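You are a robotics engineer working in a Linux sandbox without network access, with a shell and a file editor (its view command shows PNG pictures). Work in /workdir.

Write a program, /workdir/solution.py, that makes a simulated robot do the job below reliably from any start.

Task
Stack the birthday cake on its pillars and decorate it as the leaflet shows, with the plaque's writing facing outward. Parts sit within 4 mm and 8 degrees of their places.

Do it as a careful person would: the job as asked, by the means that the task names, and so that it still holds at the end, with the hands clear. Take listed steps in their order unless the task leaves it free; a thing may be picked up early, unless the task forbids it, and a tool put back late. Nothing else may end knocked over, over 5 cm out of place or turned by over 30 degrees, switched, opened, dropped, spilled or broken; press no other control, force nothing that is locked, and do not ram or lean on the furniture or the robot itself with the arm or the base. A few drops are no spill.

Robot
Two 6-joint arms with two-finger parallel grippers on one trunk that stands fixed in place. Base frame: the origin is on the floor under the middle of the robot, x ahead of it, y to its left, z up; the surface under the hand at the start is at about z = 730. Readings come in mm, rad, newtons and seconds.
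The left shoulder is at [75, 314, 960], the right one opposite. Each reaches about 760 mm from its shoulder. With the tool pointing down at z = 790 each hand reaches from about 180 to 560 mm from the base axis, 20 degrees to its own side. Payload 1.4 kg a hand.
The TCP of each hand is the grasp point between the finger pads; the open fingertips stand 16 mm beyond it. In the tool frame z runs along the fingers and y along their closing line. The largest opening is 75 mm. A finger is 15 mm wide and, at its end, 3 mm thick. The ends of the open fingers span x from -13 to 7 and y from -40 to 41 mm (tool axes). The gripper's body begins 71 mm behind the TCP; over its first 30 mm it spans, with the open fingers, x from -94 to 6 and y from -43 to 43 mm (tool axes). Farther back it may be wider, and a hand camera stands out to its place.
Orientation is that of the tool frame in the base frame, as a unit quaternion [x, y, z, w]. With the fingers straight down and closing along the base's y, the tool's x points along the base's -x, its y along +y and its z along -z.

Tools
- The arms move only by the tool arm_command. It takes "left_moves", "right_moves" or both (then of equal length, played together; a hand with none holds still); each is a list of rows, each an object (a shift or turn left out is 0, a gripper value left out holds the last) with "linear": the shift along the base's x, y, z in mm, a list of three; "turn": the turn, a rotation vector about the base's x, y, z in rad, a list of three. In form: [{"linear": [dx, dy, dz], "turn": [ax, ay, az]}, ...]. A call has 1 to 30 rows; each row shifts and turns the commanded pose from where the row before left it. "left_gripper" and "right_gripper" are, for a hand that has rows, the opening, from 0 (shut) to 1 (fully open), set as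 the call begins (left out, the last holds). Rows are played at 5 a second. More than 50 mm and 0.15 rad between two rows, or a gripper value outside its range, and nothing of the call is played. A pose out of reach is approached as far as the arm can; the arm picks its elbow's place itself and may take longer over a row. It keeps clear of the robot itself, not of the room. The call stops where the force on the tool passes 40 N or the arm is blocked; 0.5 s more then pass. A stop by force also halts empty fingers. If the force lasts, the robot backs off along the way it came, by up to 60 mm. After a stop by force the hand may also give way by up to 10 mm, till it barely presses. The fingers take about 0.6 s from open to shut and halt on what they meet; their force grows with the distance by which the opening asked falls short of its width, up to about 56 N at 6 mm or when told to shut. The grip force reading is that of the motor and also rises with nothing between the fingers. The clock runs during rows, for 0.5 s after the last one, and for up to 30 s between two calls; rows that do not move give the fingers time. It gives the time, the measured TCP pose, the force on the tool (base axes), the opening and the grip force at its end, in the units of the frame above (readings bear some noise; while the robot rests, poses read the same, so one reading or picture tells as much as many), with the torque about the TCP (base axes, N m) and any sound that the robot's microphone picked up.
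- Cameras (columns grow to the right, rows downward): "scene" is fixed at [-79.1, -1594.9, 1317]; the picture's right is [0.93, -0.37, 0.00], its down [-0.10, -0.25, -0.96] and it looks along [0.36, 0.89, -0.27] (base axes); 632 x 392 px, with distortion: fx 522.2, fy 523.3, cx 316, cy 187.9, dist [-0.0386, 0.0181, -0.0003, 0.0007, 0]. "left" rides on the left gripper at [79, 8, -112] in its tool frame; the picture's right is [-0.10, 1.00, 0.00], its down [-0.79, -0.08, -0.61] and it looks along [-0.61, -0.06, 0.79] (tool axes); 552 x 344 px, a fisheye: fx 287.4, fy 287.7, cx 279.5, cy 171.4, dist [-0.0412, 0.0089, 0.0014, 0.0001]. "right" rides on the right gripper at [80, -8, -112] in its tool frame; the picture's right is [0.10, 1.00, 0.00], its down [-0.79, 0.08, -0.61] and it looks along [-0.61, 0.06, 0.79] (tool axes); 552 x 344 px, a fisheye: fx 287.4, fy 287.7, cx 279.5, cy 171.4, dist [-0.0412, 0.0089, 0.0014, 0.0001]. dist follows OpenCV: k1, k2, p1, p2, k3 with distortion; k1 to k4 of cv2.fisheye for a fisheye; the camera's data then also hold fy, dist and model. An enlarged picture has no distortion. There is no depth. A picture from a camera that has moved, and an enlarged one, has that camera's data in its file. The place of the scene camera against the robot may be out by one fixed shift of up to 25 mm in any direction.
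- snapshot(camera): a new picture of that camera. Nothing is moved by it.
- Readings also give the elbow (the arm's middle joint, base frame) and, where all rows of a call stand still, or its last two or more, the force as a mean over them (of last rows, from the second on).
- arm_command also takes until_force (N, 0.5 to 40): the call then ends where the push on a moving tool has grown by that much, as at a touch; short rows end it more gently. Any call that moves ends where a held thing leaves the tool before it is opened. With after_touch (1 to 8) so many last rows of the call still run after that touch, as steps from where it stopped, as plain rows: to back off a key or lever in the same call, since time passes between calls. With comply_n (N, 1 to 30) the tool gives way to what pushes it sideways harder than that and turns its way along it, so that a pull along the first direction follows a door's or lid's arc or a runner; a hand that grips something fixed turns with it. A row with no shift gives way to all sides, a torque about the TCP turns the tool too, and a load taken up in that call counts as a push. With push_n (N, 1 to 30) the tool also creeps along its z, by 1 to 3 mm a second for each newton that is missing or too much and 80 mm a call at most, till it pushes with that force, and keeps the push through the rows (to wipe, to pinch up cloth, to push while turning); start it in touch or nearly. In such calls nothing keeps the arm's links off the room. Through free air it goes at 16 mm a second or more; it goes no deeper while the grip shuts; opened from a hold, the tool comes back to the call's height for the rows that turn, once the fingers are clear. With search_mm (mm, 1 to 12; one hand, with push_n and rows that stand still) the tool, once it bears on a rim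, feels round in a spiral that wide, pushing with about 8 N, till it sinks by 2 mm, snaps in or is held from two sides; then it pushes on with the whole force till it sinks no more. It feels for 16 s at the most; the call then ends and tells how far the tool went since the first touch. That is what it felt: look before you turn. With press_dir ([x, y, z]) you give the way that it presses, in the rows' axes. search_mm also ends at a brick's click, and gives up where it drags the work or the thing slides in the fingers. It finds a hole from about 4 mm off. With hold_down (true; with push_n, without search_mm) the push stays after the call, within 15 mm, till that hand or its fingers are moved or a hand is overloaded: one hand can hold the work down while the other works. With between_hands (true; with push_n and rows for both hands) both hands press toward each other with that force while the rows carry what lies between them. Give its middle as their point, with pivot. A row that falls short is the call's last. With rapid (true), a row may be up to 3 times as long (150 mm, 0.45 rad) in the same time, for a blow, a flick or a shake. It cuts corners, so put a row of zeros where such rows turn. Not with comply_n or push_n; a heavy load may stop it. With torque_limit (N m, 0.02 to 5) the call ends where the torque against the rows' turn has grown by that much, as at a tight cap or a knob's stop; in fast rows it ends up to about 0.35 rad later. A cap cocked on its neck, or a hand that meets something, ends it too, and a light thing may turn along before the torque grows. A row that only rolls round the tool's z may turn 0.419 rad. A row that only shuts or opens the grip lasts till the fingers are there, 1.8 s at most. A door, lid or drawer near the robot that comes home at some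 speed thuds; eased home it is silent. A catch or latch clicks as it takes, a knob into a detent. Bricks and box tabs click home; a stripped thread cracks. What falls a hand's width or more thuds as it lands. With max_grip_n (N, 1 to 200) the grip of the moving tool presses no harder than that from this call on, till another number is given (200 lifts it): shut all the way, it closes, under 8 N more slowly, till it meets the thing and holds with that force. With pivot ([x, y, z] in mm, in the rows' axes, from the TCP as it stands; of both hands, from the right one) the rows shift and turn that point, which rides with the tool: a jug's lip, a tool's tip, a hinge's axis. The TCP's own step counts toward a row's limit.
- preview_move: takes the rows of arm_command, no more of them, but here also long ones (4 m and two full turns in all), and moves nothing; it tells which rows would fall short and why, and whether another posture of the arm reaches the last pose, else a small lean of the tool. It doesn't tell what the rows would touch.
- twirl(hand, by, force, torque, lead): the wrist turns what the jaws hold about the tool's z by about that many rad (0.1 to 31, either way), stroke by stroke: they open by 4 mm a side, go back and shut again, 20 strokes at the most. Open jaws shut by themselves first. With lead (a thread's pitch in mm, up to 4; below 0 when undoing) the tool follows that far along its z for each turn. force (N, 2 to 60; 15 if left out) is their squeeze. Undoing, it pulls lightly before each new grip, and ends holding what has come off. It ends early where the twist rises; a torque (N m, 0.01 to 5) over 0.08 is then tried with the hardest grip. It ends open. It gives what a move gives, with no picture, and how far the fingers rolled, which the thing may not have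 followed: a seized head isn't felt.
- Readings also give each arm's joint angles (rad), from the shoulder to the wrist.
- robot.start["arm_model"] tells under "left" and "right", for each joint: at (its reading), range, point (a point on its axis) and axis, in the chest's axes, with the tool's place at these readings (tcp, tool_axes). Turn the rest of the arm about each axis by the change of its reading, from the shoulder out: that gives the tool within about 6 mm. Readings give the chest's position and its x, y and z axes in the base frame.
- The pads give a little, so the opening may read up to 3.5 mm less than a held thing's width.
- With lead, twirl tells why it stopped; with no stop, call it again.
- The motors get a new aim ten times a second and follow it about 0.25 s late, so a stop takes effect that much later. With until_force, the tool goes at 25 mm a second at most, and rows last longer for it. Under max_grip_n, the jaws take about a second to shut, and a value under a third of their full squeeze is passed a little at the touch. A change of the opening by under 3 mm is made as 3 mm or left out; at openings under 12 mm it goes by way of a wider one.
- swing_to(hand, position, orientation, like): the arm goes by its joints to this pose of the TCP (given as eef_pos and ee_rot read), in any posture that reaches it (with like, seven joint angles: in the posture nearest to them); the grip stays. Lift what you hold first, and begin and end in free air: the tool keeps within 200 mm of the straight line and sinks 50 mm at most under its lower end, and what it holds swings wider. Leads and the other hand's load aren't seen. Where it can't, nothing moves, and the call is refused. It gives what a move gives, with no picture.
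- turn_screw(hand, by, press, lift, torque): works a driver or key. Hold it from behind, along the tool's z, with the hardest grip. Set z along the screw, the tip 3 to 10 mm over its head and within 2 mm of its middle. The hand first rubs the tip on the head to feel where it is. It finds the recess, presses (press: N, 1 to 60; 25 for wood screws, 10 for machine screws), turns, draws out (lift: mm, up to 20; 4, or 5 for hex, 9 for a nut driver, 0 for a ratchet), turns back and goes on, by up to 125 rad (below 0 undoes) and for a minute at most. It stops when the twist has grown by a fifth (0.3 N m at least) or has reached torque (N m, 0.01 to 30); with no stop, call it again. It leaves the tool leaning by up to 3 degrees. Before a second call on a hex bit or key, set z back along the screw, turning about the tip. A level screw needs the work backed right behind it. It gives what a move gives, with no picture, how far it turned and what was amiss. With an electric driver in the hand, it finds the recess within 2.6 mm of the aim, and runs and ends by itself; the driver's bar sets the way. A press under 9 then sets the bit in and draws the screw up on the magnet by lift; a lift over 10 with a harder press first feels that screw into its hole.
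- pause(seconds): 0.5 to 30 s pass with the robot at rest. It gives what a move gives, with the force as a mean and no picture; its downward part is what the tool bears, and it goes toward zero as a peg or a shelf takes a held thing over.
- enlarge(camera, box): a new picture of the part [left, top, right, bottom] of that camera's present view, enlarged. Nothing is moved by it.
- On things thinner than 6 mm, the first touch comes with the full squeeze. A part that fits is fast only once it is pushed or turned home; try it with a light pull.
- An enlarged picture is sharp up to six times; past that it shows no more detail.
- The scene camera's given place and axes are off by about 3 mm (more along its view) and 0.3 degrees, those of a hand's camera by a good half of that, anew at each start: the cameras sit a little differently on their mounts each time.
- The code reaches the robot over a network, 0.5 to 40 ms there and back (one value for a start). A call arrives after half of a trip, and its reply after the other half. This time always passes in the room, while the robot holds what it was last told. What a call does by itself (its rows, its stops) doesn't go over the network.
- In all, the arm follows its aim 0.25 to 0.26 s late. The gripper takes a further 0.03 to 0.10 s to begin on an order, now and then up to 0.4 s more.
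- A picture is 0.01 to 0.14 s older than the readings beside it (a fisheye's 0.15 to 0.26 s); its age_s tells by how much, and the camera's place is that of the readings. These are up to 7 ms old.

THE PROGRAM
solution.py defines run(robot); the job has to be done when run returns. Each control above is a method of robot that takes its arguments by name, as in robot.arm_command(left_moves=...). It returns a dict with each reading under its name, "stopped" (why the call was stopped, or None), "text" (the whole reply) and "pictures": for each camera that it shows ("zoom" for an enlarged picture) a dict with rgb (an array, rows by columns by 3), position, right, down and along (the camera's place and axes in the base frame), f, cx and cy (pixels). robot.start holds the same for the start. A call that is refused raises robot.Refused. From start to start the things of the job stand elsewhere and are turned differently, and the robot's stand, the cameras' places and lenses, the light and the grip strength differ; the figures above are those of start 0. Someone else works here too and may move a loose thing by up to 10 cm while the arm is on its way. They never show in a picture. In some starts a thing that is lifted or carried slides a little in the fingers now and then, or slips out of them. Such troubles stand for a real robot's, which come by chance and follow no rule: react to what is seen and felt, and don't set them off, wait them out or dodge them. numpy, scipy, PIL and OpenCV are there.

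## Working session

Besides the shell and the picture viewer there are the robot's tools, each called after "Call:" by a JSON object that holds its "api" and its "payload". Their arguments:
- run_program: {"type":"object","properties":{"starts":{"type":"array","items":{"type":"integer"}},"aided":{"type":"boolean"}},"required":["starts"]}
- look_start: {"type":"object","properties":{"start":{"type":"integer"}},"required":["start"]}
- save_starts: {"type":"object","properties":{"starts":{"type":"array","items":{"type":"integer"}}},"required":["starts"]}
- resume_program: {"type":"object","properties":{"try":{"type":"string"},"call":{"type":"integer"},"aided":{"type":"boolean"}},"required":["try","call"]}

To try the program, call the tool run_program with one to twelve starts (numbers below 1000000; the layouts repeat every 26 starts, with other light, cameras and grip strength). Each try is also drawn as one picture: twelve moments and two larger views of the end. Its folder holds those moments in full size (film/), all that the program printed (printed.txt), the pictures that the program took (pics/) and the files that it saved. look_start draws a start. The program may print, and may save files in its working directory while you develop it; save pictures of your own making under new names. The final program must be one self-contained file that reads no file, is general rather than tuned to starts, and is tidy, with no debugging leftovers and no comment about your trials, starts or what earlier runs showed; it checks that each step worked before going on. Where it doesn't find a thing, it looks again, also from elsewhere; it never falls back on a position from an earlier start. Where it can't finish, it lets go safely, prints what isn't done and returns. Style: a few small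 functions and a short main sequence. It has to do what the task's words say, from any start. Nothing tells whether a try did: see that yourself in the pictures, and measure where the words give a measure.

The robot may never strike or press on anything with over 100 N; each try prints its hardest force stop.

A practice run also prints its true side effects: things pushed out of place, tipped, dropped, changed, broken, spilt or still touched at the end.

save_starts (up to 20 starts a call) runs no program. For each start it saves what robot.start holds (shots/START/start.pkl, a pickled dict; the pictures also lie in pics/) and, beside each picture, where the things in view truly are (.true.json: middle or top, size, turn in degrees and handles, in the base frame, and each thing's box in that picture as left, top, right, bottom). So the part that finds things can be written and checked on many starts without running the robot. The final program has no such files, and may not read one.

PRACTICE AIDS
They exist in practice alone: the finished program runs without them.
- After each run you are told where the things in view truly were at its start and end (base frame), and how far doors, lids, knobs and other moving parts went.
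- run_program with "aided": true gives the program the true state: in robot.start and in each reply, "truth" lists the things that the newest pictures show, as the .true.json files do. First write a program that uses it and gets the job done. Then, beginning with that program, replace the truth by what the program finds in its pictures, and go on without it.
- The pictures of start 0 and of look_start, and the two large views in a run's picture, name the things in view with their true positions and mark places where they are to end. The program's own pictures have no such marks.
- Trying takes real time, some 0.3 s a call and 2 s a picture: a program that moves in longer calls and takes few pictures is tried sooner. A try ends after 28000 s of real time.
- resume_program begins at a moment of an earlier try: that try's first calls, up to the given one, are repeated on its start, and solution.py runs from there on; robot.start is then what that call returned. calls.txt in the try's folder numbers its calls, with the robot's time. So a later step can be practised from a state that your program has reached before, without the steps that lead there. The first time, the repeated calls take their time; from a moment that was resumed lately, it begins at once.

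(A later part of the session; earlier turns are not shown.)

```bash
cd /workdir; wc -l src/*; cat src/1_base.py src/2_arm.py
```

```text
    187 src/1_base.py
    245 src/2_arm.py
    229 src/3_vision.py
     87 src/4_models.py
    165 src/5_world.py
    166 src/6_parts.py
     58 src/7_slide.py
    143 src/8_tier.py
      0 src/old
   1280 total
import collections
import contextlib
import functools
import itertools

import cv2
import numpy as np
from scipy import ndimage
from scipy.spatial import ConvexHull
from scipy.spatial.transform import Rotation

UP = np.array([0.0, 0.0, 1.0])
inv, norm = np.linalg.inv, np.linalg.norm


class Trouble(Exception):
    """A step did not work."""


# ---------------------------------------------------------------- geometry

def rot(vector):
    return cv2.Rodrigues(np.asarray(vector, float))[0]


def rotvec(R):
    return Rotation.from_matrix(R).as_rotvec()


def frame(p=(0, 0, 0), R=np.eye(3)):
    T = np.eye(4)
    T[:3, :3], T[:3, 3] = R, p
    return T


def apply(T, X):
    return np.asarray(X, float) @ T[:3, :3].T + T[:3, 3]


def polar(radius, degrees, z=0.0):
    return np.array([radius * np.cos(np.radians(degrees)), radius * np.sin(np.radians(degrees)), z])


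def bearing(vector):
    return np.degrees(np.arctan2(vector[1], vector[0]))


def turned(degrees):
    return rot(UP * np.radians(degrees))


def pointing(azimuth, pitch, roll=0.0):
    """Tool axes: fingers pitched up from straight down toward the azimuth (degrees)."""
    return Rotation.from_euler("ZYZ", [azimuth, 180 - pitch, roll], degrees=True).as_matrix()


def raised(T, height):
    return frame(UP * height) @ T


def between(A, B, s):
    return frame(A[:3, 3] + s * (B[:3, 3] - A[:3, 3]), rot(s * rotvec(B[:3, :3] @ A[:3, :3].T)) @ A[:3, :3])


def glide(A, B, step):
    """Poses from A to B, at most `step` mm apart."""
    return [between(A, B, s) for s in np.linspace(0, 1, max(4, int(norm(A[:3, 3] - B[:3, 3]) / step) + 2))]


def eased(path):
    """The path with a last short step, which makes for a gentle stop."""
    return path if len(path) < 2 else [*path[:-1], 0.25 * path[-2] + 0.75 * path[-1], path[-1]]


def difference(A, B):
    """Shift and turn that take pose B to pose A."""
    return np.r_[A[:3, 3] - B[:3, 3], rotvec(A[:3, :3] @ B[:3, :3].T)]


class Belief:
    """Kalman state shared by the arms' joint errors and the poses of all things."""

    def __init__(self):
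        self.x, self.P = np.zeros(0), np.zeros((0, 0))

    def add(self, sigma):
        index = len(self.x) + np.arange(len(sigma))
        self.x, self.P = np.pad(self.x, (0, len(sigma))), np.pad(self.P, (0, len(sigma)))
        self.reset(index, sigma)
        return index

    def reset(self, index, sigma):
        self.x[index], self.P[index], self.P[:, index] = 0, 0, 0
        self.loosen(index, sigma)

    def loosen(self, index, sigma, keep=np.ones(6)):
        self.x[index] *= keep
        self.P[index] *= keep[:, None]
        self.P[:, index] *= keep
        self.P[index, index] += np.square(sigma)

    def save(self):
        return self.x.copy(), self.P.copy()

    def restore(self, state):
        self.x, self.P = state[0].copy(), state[1].copy()

    def update(self, prior, H, residual, weight):
        """One pass of an iterated update; `prior` is the state before the first pass."""
        x, P = prior
        self.P = np.linalg.solve(np.eye(len(x)) + P @ (H.T * weight) @ H, P)
        self.x = x + self.P @ (H.T @ (weight * (residual + H @ (self.x - x))))


class Solid:
    """A convex piece of a thing. Its colours tell its outline in a picture, true to `sigma` mm."""

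    def __init__(self, points, colours="", sigma=0.3):
        self.points, self.colours, self.sigma = np.asarray(points, float), colours.split(), sigma
        self.centre = self.points.mean(0)
        self.radius = norm(self.points - self.centre, axis=1).max()
        self.planes = None
        if np.ptp(self.points, axis=0).min() > 0:
            self.planes = np.unique(ConvexHull(self.points).equations.round(4), axis=0)

    def distance(self, X):
        return (X @ self.planes[:, :3].T + self.planes[:, 3]).max(-1)

    def hides(self, eye, X, margin):
        """Which sight lines from the eye to the points X pass through this solid?"""
        length = norm(X - eye, axis=1)
        start = self.planes[:, :3] @ eye + self.planes[:, 3] - margin
        slope = (X - eye) @ self.planes[:, :3].T / length[:, None] + 1e-12
        enter = np.where(slope < 0, -start / slope, 0).max(1)
        leave = np.where(slope > 0, -start / slope, np.inf).min(1)
        return (enter < leave) & (leave > 0) & (enter < length - 4 * margin)


def lathe(profile, centre=(0, 0, 0)):
    """Points of a round body from (height, radius) pairs."""
    angles = np.linspace(0, 360, 20 + int(max(r for _, r in profile) / 2), endpoint=False)
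    rings = [ring for a, b in zip(profile, profile[1:]) for ring in np.linspace(a, b, int(abs(a[0] - b[0]) / 20) + 2)[1:]]
    return np.array([polar(r, a, z) + centre for z, r in profile[:1] + rings for a in angles])


def box(x, y, z):
    return np.array(list(itertools.product(x, y, z)), float)


def wire(*corners):
    """Points along the edges of the convex body with these corners."""
    corners = np.concatenate(corners)
    edges = {pair for face in ConvexHull(corners).simplices for pair in itertools.combinations(sorted(face), 2)}
    return np.concatenate([np.linspace(corners[a], corners[b], int(norm(corners[a] - corners[b]) / 12) + 2) for a, b in edges])


class Thing:
    """A rigid body whose pose on its parent (a thing, an arm or the room) is part of the belief.

    Its marks (point, colour, radius) are the spots by which it is found in a picture.
    """

    def __init__(self, belief, name, solids=(), marks=()):
        self.belief, self.name, self.solids, self.marks = belief, name, list(solids), list(marks)
        self.index = belief.add([0] * 6)
        self.parent, self.base = None, np.eye(4)

    def put(self, parent, base, sigma):
        self.parent, self.base = parent, base
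        self.belief.reset(self.index, sigma)
        return self

    def local(self):
        x = self.belief.x[self.index]
        return self.base @ frame(x[:3], rot(x[3:]))

    def pose(self):
        return self.parent.pose() @ self.local() if self.parent else self.local()

    def twists(self):
        """How each state moves the body: velocity at the base origin above, spin below."""
        J = self.parent.twists() if self.parent else np.zeros((6, len(self.belief.x)))
        T = self.pose()
        axes = (T @ inv(self.local()) @ self.base)[:3, :3]
        J[:3, self.index[:3]], J[3:, self.index[3:]] = axes, axes
        J[:3, self.index[3:]] = np.cross(T[:3, 3], axes.T).T
        return J


# ---------------------------------------------------------------- arms

WRIST = [-44, 0, -186]


def finger(side):
    """A finger's tip, whose outline tells where the camera sits on the hand, its middle and its root."""
    tip, neck, knee = box([-4, 6.85], [0, 2.4], [14.6]), box([-19, 6.9], [0, 5.35], [-2]), box([-38], [0, 14], [-25])
    pieces = wire(tip, neck), wire(neck, knee, box([-38, 7], [0, 28], [-55])), wire(knee, box([-94, 7], [0, 28], [-55, -71]))
    return [Solid(piece * [1, side, 1], colours, 0.2) for piece, colours in zip(pieces, ("dark", "", ""))]


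def palm():
    return [Solid(wire(box([-94, 6], [-45, 45], [-60, -101]))), Solid(lathe([(-101, 36), (-205, 38)], (-44, 0, 0)))]


def camera_on_stalk():
    return [Solid(wire(box([-10], [-10, 10], [-122, -145]), box([72, 108], [-25, 25], [-113, -147])))]


class Arm:
    """One arm. Its poses are true ones: the readings plus the joint errors that the pictures show."""

    OFFSET = np.array([14, 55, 55, 55, 35, 40]) / 1000
    STIFFNESS = np.array([80, 80, 80, 10, 10, 10]) * 1000
    DRIFT = np.array([4, 4, 5, 7, 7, 8]) / 1000
    NOISE = np.array([2, 4, 6.5, 3.8, 3.5, 3.5]) / 1000
    USED = [0, 1, 3, 4, 5, 6]

    def __init__(self, robot, side, belief):
        self.robot, self.side, self.belief = robot, side, belief
        model, chest = robot.start["arm_model"][side], np.array(robot.start["chest position"])
        self.zero, self.range, self.points, self.axes = (np.array(model[key])[self.USED]
                                                         for key in ("at", "range", "point", "axis"))
        self.points, self.axes = self.points + chest, self.axes / norm(self.axes, axis=1)[:, None]
        self.rest = frame(model["tcp"] + chest, Rotation.from_matrix(np.array(model["tool_axes"]).T).as_matrix())
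        self.offset, self.drift = belief.add(self.OFFSET), belief.add(self.DRIFT)
        H = np.zeros((3, len(belief.x)))
        H[:, self.offset] = self.jacobian(self.zero)[:3]
        belief.update(belief.save(), H, np.zeros(3), np.full(3, 1 / 5 ** 2))  # the fingertips are read to a few mm
        self.camera = Thing(belief, "camera", camera_on_stalk()).put(self, np.eye(4), [2] * 3 + [0.003] * 3)
        self.body = [Thing(belief, "hand", solids).put(self, np.eye(4), [0] * 6)
                     for solids in (finger(1), finger(-1), palm())]
        self.sag, self.way, self.play = np.zeros(6), np.zeros(6), np.array([7.5, 25, 17, 17, 14, 15]) / 1000
        self.q = self.zero
        self.read(robot.start)
        self.synchronise()

    def chain(self, q):
        R, t, points, axes = np.eye(3), np.zeros(3), [], []
        for point, axis, angle in zip(self.points, self.axes, q - self.zero):
            points.append(R @ point + t)
            axes.append(R @ axis)
            turn = rot(axis * angle)
            t, R = t + R @ (point - turn @ point), R @ turn
        return frame(t, R) @ self.rest, np.array(points), np.array(axes)

    def fk(self, q):
        return self.chain(q)[0]

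    def jacobian(self, q, at=None):
        T, points, axes = self.chain(q)
        return np.r_[np.cross(axes, (T[:3, 3] if at is None else at) - points).T, axes.T]

    def error(self):
        return self.belief.x[self.offset] + self.belief.x[self.drift]

    def pose(self):
        return self.fk(self.q + self.error())

    def twists(self):
        J = np.zeros((6, len(self.belief.x)))
        J[:, self.offset] = J[:, self.drift] = self.jacobian(self.q + self.error(), np.zeros(3))
        return J

    def joints(self, T, seed=None):
        """The joint readings that put the tool at T, or None if it is out of reach."""
        weight, error = np.array([1, 1, 1, 200, 200, 200]), self.error()
        q = self.q if seed is None else seed
        for _ in range(25):
            miss = weight * difference(T, self.fk(q + error))
            if norm(miss) < 0.05:
                return q if np.all((q > self.range[:, 0] + 0.06) & (q < self.range[:, 1] - 0.06)) and q[2] < 2.7 else None
            J = weight[:, None] * self.jacobian(q + error)
            step = np.linalg.solve(J.T @ J + 10 * np.eye(6), J.T @ miss)
            q = q + step * min(1, 0.4 / np.abs(step).max())
            q[2] = max(q[2], 0.45)
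        return None

    def posture(self, T):
        """The joint readings for T, wherever the arm is now."""
        azimuth = self.azimuth(apply(T, WRIST))
        x, y, z = turned(-azimuth) @ T[:3, 2]
        seeds = [np.array([np.radians(azimuth) * self.axes[0, 2], 0.7, 1.4, 0.9 - np.arctan2(x, -z), np.arccos(side), roll])
                 for side in (y, -y) for roll in (0, 1.4, -1.4)]
        return self.joints(T, min(seeds, key=lambda q: norm(difference(T, self.fk(q))[3:])))

    def read(self, reply):
        get = lambda key: np.array(reply[f"{self.side}_{key}"])
        q, weight = get("joint angles")[self.USED], np.array([4, 4, 4, 700, 700, 700])
        miss = difference(frame(get("eef_pos"), Rotation.from_quat(get("ee_rot")).as_matrix()), self.fk(q))
        J = weight[:, None] * self.jacobian(q)
        q = q + np.linalg.solve(J.T @ J + 1e6 * np.eye(6), J.T @ (weight * miss))
        keep = np.exp(-np.abs(q - self.q) / 0.2)
        self.belief.loosen(self.drift, self.DRIFT * np.sqrt(1 - keep ** 2), keep)
        self.q, self.width, self.force = q, float(get("gripper_width")), get("wrist_force")
        self.body[0].base, self.body[1].base = frame([0, self.width / 2, 0]), frame([0, -self.width / 2, 0])

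    def azimuth(self, point):
        """The direction from this arm's base to the point, in degrees."""
        return bearing(point - self.points[0])

    def synchronise(self):
        """Make the commanded pose the present one."""
        self.command, T = self.q, self.fk(self.q)
        with contextlib.suppress(self.robot.Refused):
            self.read(self.robot.swing_to(hand=self.side, position=T[:3, 3].tolist(),
                                          orientation=Rotation.from_matrix(T[:3, :3]).as_quat().tolist()))

    def follow(self, path, learn=True):
        """Lead the joints through a path, each one ahead by its friction's dead band, which is learnt.

        A joint that is to stay is told the middle of its band, where no noise stirs it.
        """
        commands, last, lag, start = [], self.q, self.command - self.q, self.q
        for q in path:
            self.way = np.sign(q - last) * (np.abs(q - last) > 3e-4)
            new = self.sag + self.way * self.play
            if np.abs(new - lag).max() > 0.01:
                commands.append(last + lag + 0.8 * (new - lag))
            commands.append(q + new)
            last, lag = q, new
        drive({self: commands + commands[-1:] * 2})
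        if learn:
            surprise = np.clip(path[-1] - self.q, -0.012, 0.012) * np.abs(self.way)
            pulled = (self.way * (self.q - start) > 0.002) | (self.way * surprise > 0)
            self.sag = self.sag + 0.2 * surprise * pulled
            self.play = self.play + 0.12 * self.way * surprise * pulled

    def line(self, poses, step, q=None):
        """Joint readings along straight lines through the poses, or None if that is out of reach."""
        q = self.q if q is None else q
        path, T = [], self.fk(q + self.error())
        for goal in poses:
            gap = difference(goal, T)
            n = int(max(norm(gap[:3]) / step, norm(gap[3:]) / 0.12)) + 1
            for s in np.arange(1, n + 1) / n:
                q = self.joints(between(T, goal, s), q)
                if q is None:
                    return None
                path.append(q)
            T = goal
        return path

    def move(self, *poses, step=35.0, learn=True):
        path = self.line(poses, step)
        if path is None:
            raise Trouble(f"the {self.side} arm cannot reach")
        self.follow(eased(path), learn)

    def slant(self, point):
        """The way in which a point rises when only the shoulder turns, per mm of height."""
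        way = self.jacobian(self.q + self.error(), point)[:3, 1]
        return way / way[2]

    def nudge(self, goal, point, learn=True):
        """One fine step toward the goal, by those joints that gain more than their scatter costs.

        `point` (tool frame) is the spot that counts. Returns False if no step would help.
        """
        T, weight = self.pose(), np.diag([1, 1, 0.4, 40, 40, 30])
        weight[:2, 2] = -self.slant(apply(T, point))[:2]
        miss = difference(goal @ frame(point), T @ frame(point))
        J = weight @ self.jacobian(self.q + self.error(), apply(T, point))
        scatter, best = (self.NOISE * norm(J, axis=0)) ** 2, (norm(weight @ miss) ** 2, np.zeros(6))
        for used in itertools.product([0, 1], repeat=6):
            step = np.linalg.solve((J * used).T @ (J * used) + 60 * np.eye(6), (J * used).T @ weight @ miss)
            cost = norm(J @ step - weight @ miss) ** 2 + scatter @ used
            if cost < best[0] - 1e-6:
                best = cost, step
        if best[1].any():
            n = int(norm(miss[:3]) / 4) + 1
            self.follow([self.q + best[1] * k / n for k in range(1, n + 1)], learn)
        return best[1].any()

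    def settle(self, goal, point=(0, 0, 0), tries=4):
        """Nudge until no step would help. Returns False if none was needed."""
        return sum(1 for _ in itertools.takewhile(lambda _: self.nudge(goal, point), range(tries))) > 0

    def strained(self, poses, point, force):
        """Commands that take the tool through the poses while it exerts the force at that point of it."""
        path, commands = [self.q], []
        for T in poses:
            path.append(self.joints(T, path[-1]))
            if path[-1] is None:
                raise Trouble(f"the {self.side} arm cannot reach")
        self.way, path = np.clip((path[4] - path[1]) / 0.002, -1, 1), path[1:2] * 2 + path[1:] + path[-1:] * 2
        for last, q in zip(path[:1] + path, path):
            self.way = np.clip(self.way + (q - last) / 0.005 * (len(commands) > 5), -1, 1)
            J = self.jacobian(q + self.error(), apply(self.fk(q + self.error()), point))[:3]
            commands.append(q + self.sag + self.way * self.play + J.T @ force / self.STIFFNESS)
        return commands + np.outer(np.clip(1 - np.arange(1, len(path) + 1) / 4, 0, 1), self.command - commands[0])

    def haul(self, start, goal, point, force, step=5.0):
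        drive({self: self.strained(glide(start, goal, step), point, force)})

    def shake(self):
        """Stir the joints that steer the tool sideways within their dead bands, so that they give way to it."""
        stir = 0.8 * self.play * [[1, 0, 0, 1, 1, 0], [-1, 0, 0, 1, -1, 0]]
        middle, self.way = self.command - self.way * np.abs(stir[0]) / 0.8, self.way * (stir[0] == 0)
        drive({self: [middle + sign * way for way in stir for sign in (1, 1, -1, -1)] + [middle] * 2})

    def relax(self):
        self.haul(self.pose(), self.pose(), np.zeros(3), np.zeros(3))

    def load(self, point):
        """The force with which the tool pushes at that point of it, told by how far the joints trail."""
        J = self.jacobian(self.q + self.error(), apply(self.pose(), point))[:3]
        trail = self.command - self.q - self.sag - self.way * self.play
        return np.linalg.lstsq((J / self.STIFFNESS / self.play).T, trail / self.play)[0]

    def grip(self, width, force=200):
        drive({self: [self.command] * 4}, **{f"{self.side}_gripper": min(width / 75, 1.0)}, max_grip_n=force)


def drive(plans, **options):
    """Play the joint commands planned for one arm, or for both in step."""
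    rows = []
    for commands in zip(*plans.values()):
        steps = np.array([difference(arm.fk(q), arm.fk(arm.command)) for arm, q in zip(plans, commands)])
        n = int(max(norm(steps[:, :3], axis=1).max() / 49, norm(steps[:, 3:], axis=1).max() / 0.145)) + 1
        rows += [[{"linear": step[:3], "turn": step[3:]} for step in (steps / n).tolist()]] * n
        for arm, q in zip(plans, commands):
            arm.command = q
    for start in range(0, len(rows), 30):
        moves = {f"{arm.side}_moves": [row[k] for row in rows[start:start + 30]] for k, arm in enumerate(plans)}
        reply = arm.robot.arm_command(**moves, **options)
        for arm in plans:
            arm.read(reply)
        if reply["stopped"] or "out of reach" in reply["text"]:
            for arm in plans:
                arm.synchronise()
            raise Trouble(f"an arm was stopped ({reply['stopped'] or 'out of reach'})")wc: src/old: Is a directory
```

```bash
cd /workdir; cat src/3_vision.py src/4_models.py
```

```text
# ---------------------------------------------------------------- vision

# Weights on log red, green and blue that make a colour stand out, and the contrast to expect of it.
COLOURS = {"pink": ((1, -2, 1), 0.8), "yellow": ((0, 1, -1), 0.7), "blue": ((-1, 0, 1), 0.8), "cream": ((-1, 2, -1), 0.8),
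           "white": ((-1.075, -0.06, 0.985), 0.2), "dark": ((-0.5, -0.4, -0.1), 0.4), "light": ((0.5, 0.4, 0.1), 0.25)}


class View:
    """A picture from a hand camera, whole or enlarged round a point; valid while that arm rests."""

    def __init__(self, arm, point=None, half=None):
        self.arm = arm
        arm.belief.loosen(arm.drift, [0.0008] * 6)
        if point is None:
            self.take(arm.robot.snapshot(camera=arm.side)["pictures"][arm.side])
        else:
            self.take(arm.robot.start["pictures"][arm.side], arm.zero)
            size = np.clip(half * self.f[0] / norm(point - self.pose()[:3, 3]), 35, 150)
            centre = np.clip(self.project(point), size, np.array(self.log.shape[1::-1]) - size)
            corners = [int(v) for v in (*(centre - size), *(centre + size))]
            self.take(arm.robot.enlarge(camera=arm.side, box=corners)["pictures"]["zoom"])

    def take(self, picture, q=None):
        self.log = np.log(cv2.GaussianBlur(picture["rgb"].astype(np.float32), (0, 0), 0.8) + 8)
        self.f = np.array([picture["f"], picture.get("fy", picture["f"])])
        self.c, self.dist = np.array([picture["cx"], picture["cy"]]), picture.get("dist")
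        axes = Rotation.from_matrix(np.array([picture[k] for k in ("right", "down", "along")]).T).as_matrix()
        self.on_tool = inv(self.arm.fk(self.arm.q if q is None else q)) @ frame(picture["position"], axes)

    def pose(self):
        return self.arm.camera.pose() @ self.on_tool

    def project(self, X, pose=None):
        X = apply(inv(self.pose() if pose is None else pose), X)
        if self.dist is None:
            return X[..., :2] / np.maximum(X[..., 2:], 1) * self.f + self.c
        r = norm(X[..., :2], axis=-1, keepdims=True) + 1e-9
        angle = np.arctan2(r, X[..., 2:])
        return X[..., :2] / r * angle * np.polyval([*self.dist[::-1], 1], angle ** 2) * self.f + self.c

    def channel(self, colour):
        weights, contrast = COLOURS[colour]
        return self.log @ np.float32(weights) / contrast

    def inside(self, uv):
        framed = np.all((uv > 3) & (uv < np.array(self.log.shape[1::-1]) - 4), -1)
        return framed if self.dist is None else framed & (norm(uv - self.c, axis=-1) < 285)

    def spots(self, colour, radius):
        """How much each pixel looks like the middle of a spot of that colour and size."""
        image = cv2.GaussianBlur(self.channel(colour), (0, 0), 0.35 * radius)
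        ring = [cv2.warpAffine(image, np.c_[np.eye(2), polar(1.8 * radius + 1, angle)[:2]], image.shape[::-1],
                               borderMode=cv2.BORDER_REPLICATE) for angle in range(0, 360, 30)]
        spots = image - np.sort(ring, axis=0)[-3 if colour == "dark" else -5]
        for thing in self.arm.body[:2]:
            for solid in thing.solids:
                uv = self.project(apply(thing.pose(), solid.points))
                cv2.fillConvexPoly(spots, cv2.convexHull(np.int32(np.clip(uv, -9999, 9999))), 0)
        return spots


def hidden(eye, X, things, owners=None, margin=1.0):
    """Which of the points X do the things hide from the eye? No point is hidden by its owner."""
    result = np.zeros(len(X), bool)
    rays = (X - eye) / norm(X - eye, axis=1)[:, None]
    for thing in things:
        back = inv(thing.pose())
        for solid in (s for s in thing.solids if s.planes is not None):
            near = norm(np.cross(rays, apply(thing.pose(), solid.centre) - eye), axis=1) < solid.radius + margin
            if owners is not None:
                near &= owners != id(solid) + id(thing)
            if near.any():
                result[near] |= solid.hides(apply(back, eye), apply(back, X[near]), margin)
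    return result


def outlines(view, things, obstacles):
    """Points on the visible outlines of the things: (thing, solid, local points, normals in the picture)."""
    found, pose = [], view.pose()
    for thing in things:
        T = thing.pose()
        for solid in (s for s in thing.solids if s.colours):
            uv = view.project(apply(T, solid.points), pose)
            if not view.inside(uv).any() or apply(inv(pose) @ T, solid.points)[:, 2].min() < 10:
                continue
            hull = cv2.convexHull(np.float32(uv), returnPoints=False).ravel()
            sides = np.roll(uv[hull], -1, 0) - uv[hull]
            ends = np.r_[0, np.cumsum(norm(sides, axis=1) + 1e-9)]
            along = np.linspace(0, ends[-1], int(np.clip(ends[-1] / 5, 10, 70)), endpoint=False)
            k = np.searchsorted(ends, along, "right") - 1
            share = ((along - ends[k]) / np.diff(ends)[k])[:, None]
            points = (1 - share) * solid.points[hull[k]] + share * solid.points[np.roll(hull, -1)[k]]
            normals = sides[k] @ [[0, -1], [1, 0]] / np.diff(ends)[k, None]
            found.append((thing, solid, points, normals))
    if not found:
        return []
    X = np.concatenate([apply(thing.pose(), points) for thing, _, points, _ in found])
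    owners = np.concatenate([[id(solid) + id(thing)] * len(points) for thing, solid, points, _ in found])
    seen = view.inside(view.project(X)) & ~hidden(pose[:3, 3], X, obstacles, owners)
    seen = np.split(seen, np.cumsum([len(item[2]) for item in found]))
    return [(t, s, p[keep], n[keep]) for (t, s, p, n), keep in zip(found, seen) if keep.sum() > 2]


def sensitivity(view, thing, X, normals):
    """How the states move the points' pixels along the normals; also their pixels and pixels per mm."""
    pose = view.pose()
    uv, *moved = view.project(X + np.r_[np.zeros((1, 3)), np.eye(3)][:, None] * 0.01, pose)
    g = ((moved - uv) * normals).sum(-1).T / 0.01
    return np.c_[g, np.cross(X, g)] @ (thing.twists() - view.arm.camera.twists()), uv, norm(g, axis=1)


def find_edges(images, uv, normals, reach, span):
    """Along each normal, the offset at which one of the images falls most, and by how much it falls."""
    steps, rows = np.linspace(-1, 1, 31), np.arange(len(uv))
    offsets = steps * reach[:, None]
    pixels = [(uv[:, None] + (offsets + side * span[:, None])[..., None] * normals[:, None]).transpose(2, 0, 1)[::-1] for side in (-1, 1)]
    fall = np.max([np.subtract(*(ndimage.map_coordinates(image, at, order=1, mode="nearest") for at in pixels)) for image in images], 0)
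    peaks = (fall[:, 1:-1] >= fall[:, :-2]) & (fall[:, 1:-1] >= fall[:, 2:])
    k = (np.clip(fall[:, 1:-1], 0, 0.8) * peaks * (1 - 0.7 * steps[1:-1] ** 2)).argmax(1) + 1
    a, b, c = fall[rows, k - 1], fall[rows, k], fall[rows, k + 1]
    fine = np.clip(0.5 * (a - c) / np.minimum(a - 2 * b + c, -1e-6), -0.5, 0.5)
    return offsets[rows, k] + fine * reach / 15, b * peaks[rows, k - 1]


def track(view, things, obstacles, prior, widest=7.0):
    """Fit the belief to the outlines in a picture. Returns the share of each thing's outline that fits."""
    belief = view.arm.belief
    P, images = belief.P, {colour: view.channel(colour) for colour in COLOURS}
    for number, narrowing in enumerate([1, 0.7, 0.45, 0.3, 0.15, 0, 0]):
        if number % 2 == 0:
            samples = outlines(view, things, obstacles)
        rows, fits = [], {}
        for thing, solid, points, normals in samples:
            H, uv, scale = sensitivity(view, thing, apply(thing.pose(), points), normals)
            sigma = np.hypot(solid.sigma * scale, 0.3)
            doubt = np.minimum(3 * np.sqrt(np.abs((H @ P * H).sum(1))), widest * scale)
            reach = narrowing * doubt + 3 * sigma + 1
            offset, fall = find_edges([images[colour] for colour in solid.colours], uv, normals, reach, np.maximum(1.2, reach / 12))
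            trust = np.clip(4 * fall - 0.5, 0, 1) / (1 + (2.5 * offset / reach) ** 2) ** (1 + (narrowing < 0.4))
            rows.append((H, offset, trust / sigma ** 2 * min(1, 8 / len(uv))))
            fits.setdefault(thing, []).extend((fall > 0.2) & (np.abs(offset) < 2 * sigma + 0.3))
        if rows:
            belief.update(prior, *(np.concatenate(column) for column in zip(*rows)))
    return {thing: np.mean(fit) for thing, fit in fits.items() if len(fit) > 12}


def match(view, things, obstacles, prior, span=18):
    """Fit the belief coarsely by sliding the things' outlines over the picture as a whole."""
    samples, pose = outlines(view, things, obstacles), view.pose()
    grid = np.arange(-span, span + 1, 1.5)
    shifts, score, slopes = box(grid, grid, [-10, -5, 0, 5, 10]) @ pose[:3, :3].T, 0, {}
    if not samples:
        return
    X = [apply(thing.pose(), points) for thing, _, points, _ in samples]
    blur = 1.2 * view.f[0] / np.median(norm(np.concatenate(X) - pose[:3, 3], axis=1))
    for colour in {solid.colours[0] for _, solid, _, _ in samples}:
        slopes[colour] = np.stack(np.gradient(cv2.GaussianBlur(view.channel(colour), (0, 0), blur))[::-1], -1) * 2.5 * blur
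    for (_, solid, _, normals), points in zip(samples, X):
        some = slice(0, None, len(points) // 12 + 1)
        uv = view.project(points[some] + shifts[:, None], pose)
        u, v = np.int32(np.clip(uv + 0.5, 0, np.array(view.log.shape[1::-1]) - 1)).transpose(2, 0, 1)
        score += (np.clip(-(slopes[solid.colours[0]][v, u] * normals[some]).sum(-1), -0.1, 0.4) * view.inside(uv)).sum(1)
    shift = shifts[np.argmax(score * (1 - 0.2 * norm(shifts, axis=1) / span))]
    aims = [view.project(points.mean(0) + shift, pose) for points in X]
    for _ in range(3):
        rows = []
        for (thing, _, points, _), aim in zip(samples, aims):
            H, uv, scale = sensitivity(view, thing, apply(thing.pose(), [points.mean(0)] * 2), np.eye(2))
            rows.append((H, aim - uv[0], 1 / len(aims) / scale ** 2))
        view.arm.belief.update(prior, *(np.concatenate(column) for column in zip(*rows)))


def landmarks(view, group):
    """The group's visible marks in a picture: (thing, its point, map of likely middles, pixels per mm)."""
    found, maps, eye = [], {}, view.pose()[:3, 3]
    for thing in group:
        for point, colour, radius in thing.marks:
            if hidden(eye, apply(thing.pose(), [point]), [other for other in group if other is not thing]).any():
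                continue
            scale = view.f[0] / norm(apply(thing.pose(), point) - eye)
            key = colour, 1.25 ** round(np.log(np.clip(radius * scale, 2, 50)) / np.log(1.25))
            if key not in maps:
                maps[key] = view.spots(*key)
            found.append((thing, point, maps[key], scale))
    return found


def search(view, marks, middle, span, swing):
    """Try the marks at all shifts and turns about the middle; yields the likeliest motions."""
    grid = np.arange(-span, span + 1, 5.0)
    shifts, turns = box(grid, grid, [0]), [rot(UP * angle) for angle in np.arange(-swing, swing + 0.01, 0.07)]
    score = 0
    for thing, point, spots, scale in marks:
        spots = ndimage.maximum_filter(np.clip(spots, 0, 0.5), int(8 * scale) | 1)
        spots = cv2.GaussianBlur(spots, (0, 0), 2.5 * scale)
        X = middle + np.array([R @ (apply(thing.pose(), point) - middle) for R in turns])
        uv = view.project(X[:, None] + shifts)
        score += view.inside(uv) * ndimage.map_coordinates(spots, uv.transpose(2, 0, 1)[::-1], order=1)
    for _ in range(5):
        turn, shift = np.unravel_index(score.argmax(), score.shape)
        yield frame(middle + shifts[shift], turns[turn]) @ frame(-middle)
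        score[max(turn - 3, 0):turn + 4, norm(shifts - shifts[shift], axis=1) < 15] = 0


def align(view, marks, prior, motion):
    """Fit the belief coarsely to the marks, first seeking them where the motion takes them.

    Returns the share of the marks that were met.
    """
    marks = [mark for mark in marks if view.inside(view.project(apply(motion @ mark[0].pose(), mark[1])))]
    for reach in (10, 8, 5, 4):
        met = []
        for thing, point, spots, scale in marks:
            guess, size = view.project(apply(motion @ thing.pose(), point)), int(reach * scale) + 2
            if view.inside(guess):
                patch = cv2.getRectSubPix(spots, (2 * size + 1,) * 2, guess)
                offset = np.array(np.unravel_index(patch.argmax(), patch.shape))[::-1] - size
                if patch.max() > 0.1 and norm(offset) < size - 0.5:
                    met.append((thing, point, guess + offset, 1 / (0.5 + 4 * scale ** 2 + 0.1 * offset @ offset)))
        for _ in range(3 if met else 0):
            rows = []
            for thing, point, spot, weight in met:
                H, uv, _ = sensitivity(view, thing, apply(thing.pose(), [point, point]), np.eye(2))
                rows.append((H, spot - uv[0], np.full(2, weight)))
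            view.arm.belief.update(prior, *(np.concatenate(column) for column in zip(*rows)))
        motion = np.eye(4)
    return len(met) / max(len(marks), 4)


# ---------------------------------------------------------------- the things
# A tier's frame lies in the middle of its top; a part's frame is where it meets the surface that it stands in.

TABLE = 730.0
PILLAR_SEATS = [polar(50, angle) for angle in (0, 120, -120)]
ROSE_SEATS = {"pink": [polar(94, angle) for angle in (-60, 60, -140, 140)],
              "yellow": [polar(94, angle) for angle in (-20, 20, -100, 100)]}
PLAQUE_SEAT = polar(92, 180)
CANDLE_SEATS = [polar(42, angle) for angle in (-60, 0, -120, 60, 180, 120)]
BLOCK_SEATS = np.array([(-28, -30, 0), (28, 30, 0), (28, -30, 0), (-28, 30, 2)])
TRAY_SEATS = box([-50.7, 0, 50.7], [104, 52, 0, -52, -104], [0])
TRAY = (["pink rose", "yellow rose"] * 2 + ["yellow rose", "pink rose", "yellow rose", "pink rose", "crown"]
        + ["candle"] * 6)
LOST, NUDGED, SEATED = [70, 70, 0.4, 0, 0, 0.3], [1, 1, 0, 0, 0, 0.006], [0.3, 0.3, 0.2, 0.008, 0.008, 0.01]
PILLAR_HEIGHT, PLATE_TOP, PLATE_BOTTOM = 63.0, -55.5, -58.6


def holes(seats, bore, rim):
    """Outlines and marks of chamfered holes in the icing."""
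    return ([Solid(lathe([(z, radius)], seat), colour, 0.25) for seat in seats
             for z, radius, colour in ((0, rim, "white"), (-1, bore, "dark"))], [(seat, "dark", rim - 0.5) for seat in seats])


def holder(points, seats, bore):
    """A piece of wood with holes in its top."""
    return [Solid(points), *(Solid(lathe([(0, bore)], seat), "dark", 0.5) for seat in seats)], [(seat, "dark", bore) for seat in seats]


def large_tier():
    roses, pillars = holes(ROSE_SEATS["pink"] + ROSE_SEATS["yellow"], 3.5, 4.7), holes(PILLAR_SEATS, 5.6, 7.5)
    body = [Solid(lathe([(0, 111), (-2, 116), (-7, 118), (-55, 118)]), "white", 1.0),
            Solid(lathe([(-55, 119), (-78, 123)])), Solid(lathe([(-78, 140), (-90, 140)])),
            Solid(box([-3.5, 3.5], [-20.75, 20.75], [0]) + PLAQUE_SEAT, "dark", 0.25)]
    return body + roses[0] + pillars[0], roses[1] + pillars[1]


def small_tier():
    candles, centre = holes(CANDLE_SEATS, 2.8, 4.0), holes([np.zeros(3)], 3.5, 4.7)
    body = [Solid(lathe([(0, 56.8), (-2, 61.3), (-6.5, 63.1), (-35.1, 63.1)]), "white light", 0.6),
            Solid(lathe([(-35.1, 63.2)]), "cream"), Solid(lathe([(-38, 62), (-51, 62)])), Solid(lathe([(-51, 67), (PLATE_TOP, 67)])),
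            Solid(lathe([(PLATE_TOP, 84), (PLATE_BOTTOM, 84)]), "white", 0.4),
            *(Solid(lathe([(-74, 3), (-71, 6), (PLATE_BOTTOM, 6)], seat), "white") for seat in PILLAR_SEATS)]
    return body + candles[0] + centre[0], candles[1] + centre[1]


def pin(length, radius, taper):
    return Solid(lathe([(-length, 0.35 * radius), (taper - length, radius), (2, radius)]), "white", 0.25)


def pillar():
    profiles = [(0, 12.5), (4, 12.5), (5, 11.5)], [(2, 10.5), (50, 10.5)], [(47, 12.5), (61.5, 12.5), (63, 11)]
    socket = Solid(lathe([(PILLAR_HEIGHT, 7)]), "dark")
    return ([pin(43, 4.9, 7), *(Solid(lathe(profile), "white") for profile in profiles), socket],
            [(UP * PILLAR_HEIGHT, "dark", 5.5), (UP * 58, "white", 13), (UP * 5, "white", 13)])


def plaque():
    corners = [np.r_[x, (polar(6, angle)[:2] + [20, 11]) * [sy, sz] + [0, 17]]
               for x in (-2.5, 2.5) for sy in (-1, 1) for sz in (-1, 1) for angle in range(0, 91, 30)]
    return [Solid(box([-2.5, 2.5], [-19.5, 19.5], [-12, 0]), "dark"), Solid(corners, "dark")], []


def rose(colour):
    head = lathe([(0, 8), (3, 13), (9, 16.5), (16, 16.5), (21, 9)])
    return [pin(23, 3, 2.4), Solid(head, colour, 0.9), Solid(lathe([(21.5, 3.2)]), "light", 0.2)], [(UP * 12, colour, 14)]


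def crown():
    return ([pin(23, 3.5, 2.6), Solid(lathe([(0, 13.6), (22, 14)]), "yellow"), Solid(lathe([(22, 14), (32, 15.5)]))],
            [(UP * 14, "yellow", 14)])


def candle():
    return ([pin(19, 2.3, 1.8), Solid(lathe([(0, 7.5), (9, 7.5)]), "blue"), Solid(lathe([(9, 4), (50, 4), (55, 0.8)]), "blue"),
             Solid(lathe([(55, 0.6), (60, 0.6)]))], [(UP * 5, "blue", 6)])


# How each part is held: grip height, opening, width between the pads, squeeze, length of its pin, hand pitches.
Hold = collections.namedtuple("Hold", "height opening width force pin pitches")
HOLDS = {"pillar": Hold(47, 45, 22.5, 35, 43, (25, 30, 20, 35, 40, 45, 50, 55)),
         "plaque": Hold(26, 72, 50.4, 20, 12, (20, 15, 25, 30, 35, 40, 45)),
         "pink rose": Hold(17, 48, 30, 20, 23, (25, 30, 20, 35, 15, 40)),
         "yellow rose": Hold(17, 48, 30, 20, 23, (25, 30, 20, 35, 15, 40)),
         "crown": Hold(19, 46, 28.5, 20, 23, (30, 35, 25, 40, 45, 20)),
         "candle": Hold(30, 24, 6.4, 25, 19, (30, 35, 25, 40, 45, 20))}
```

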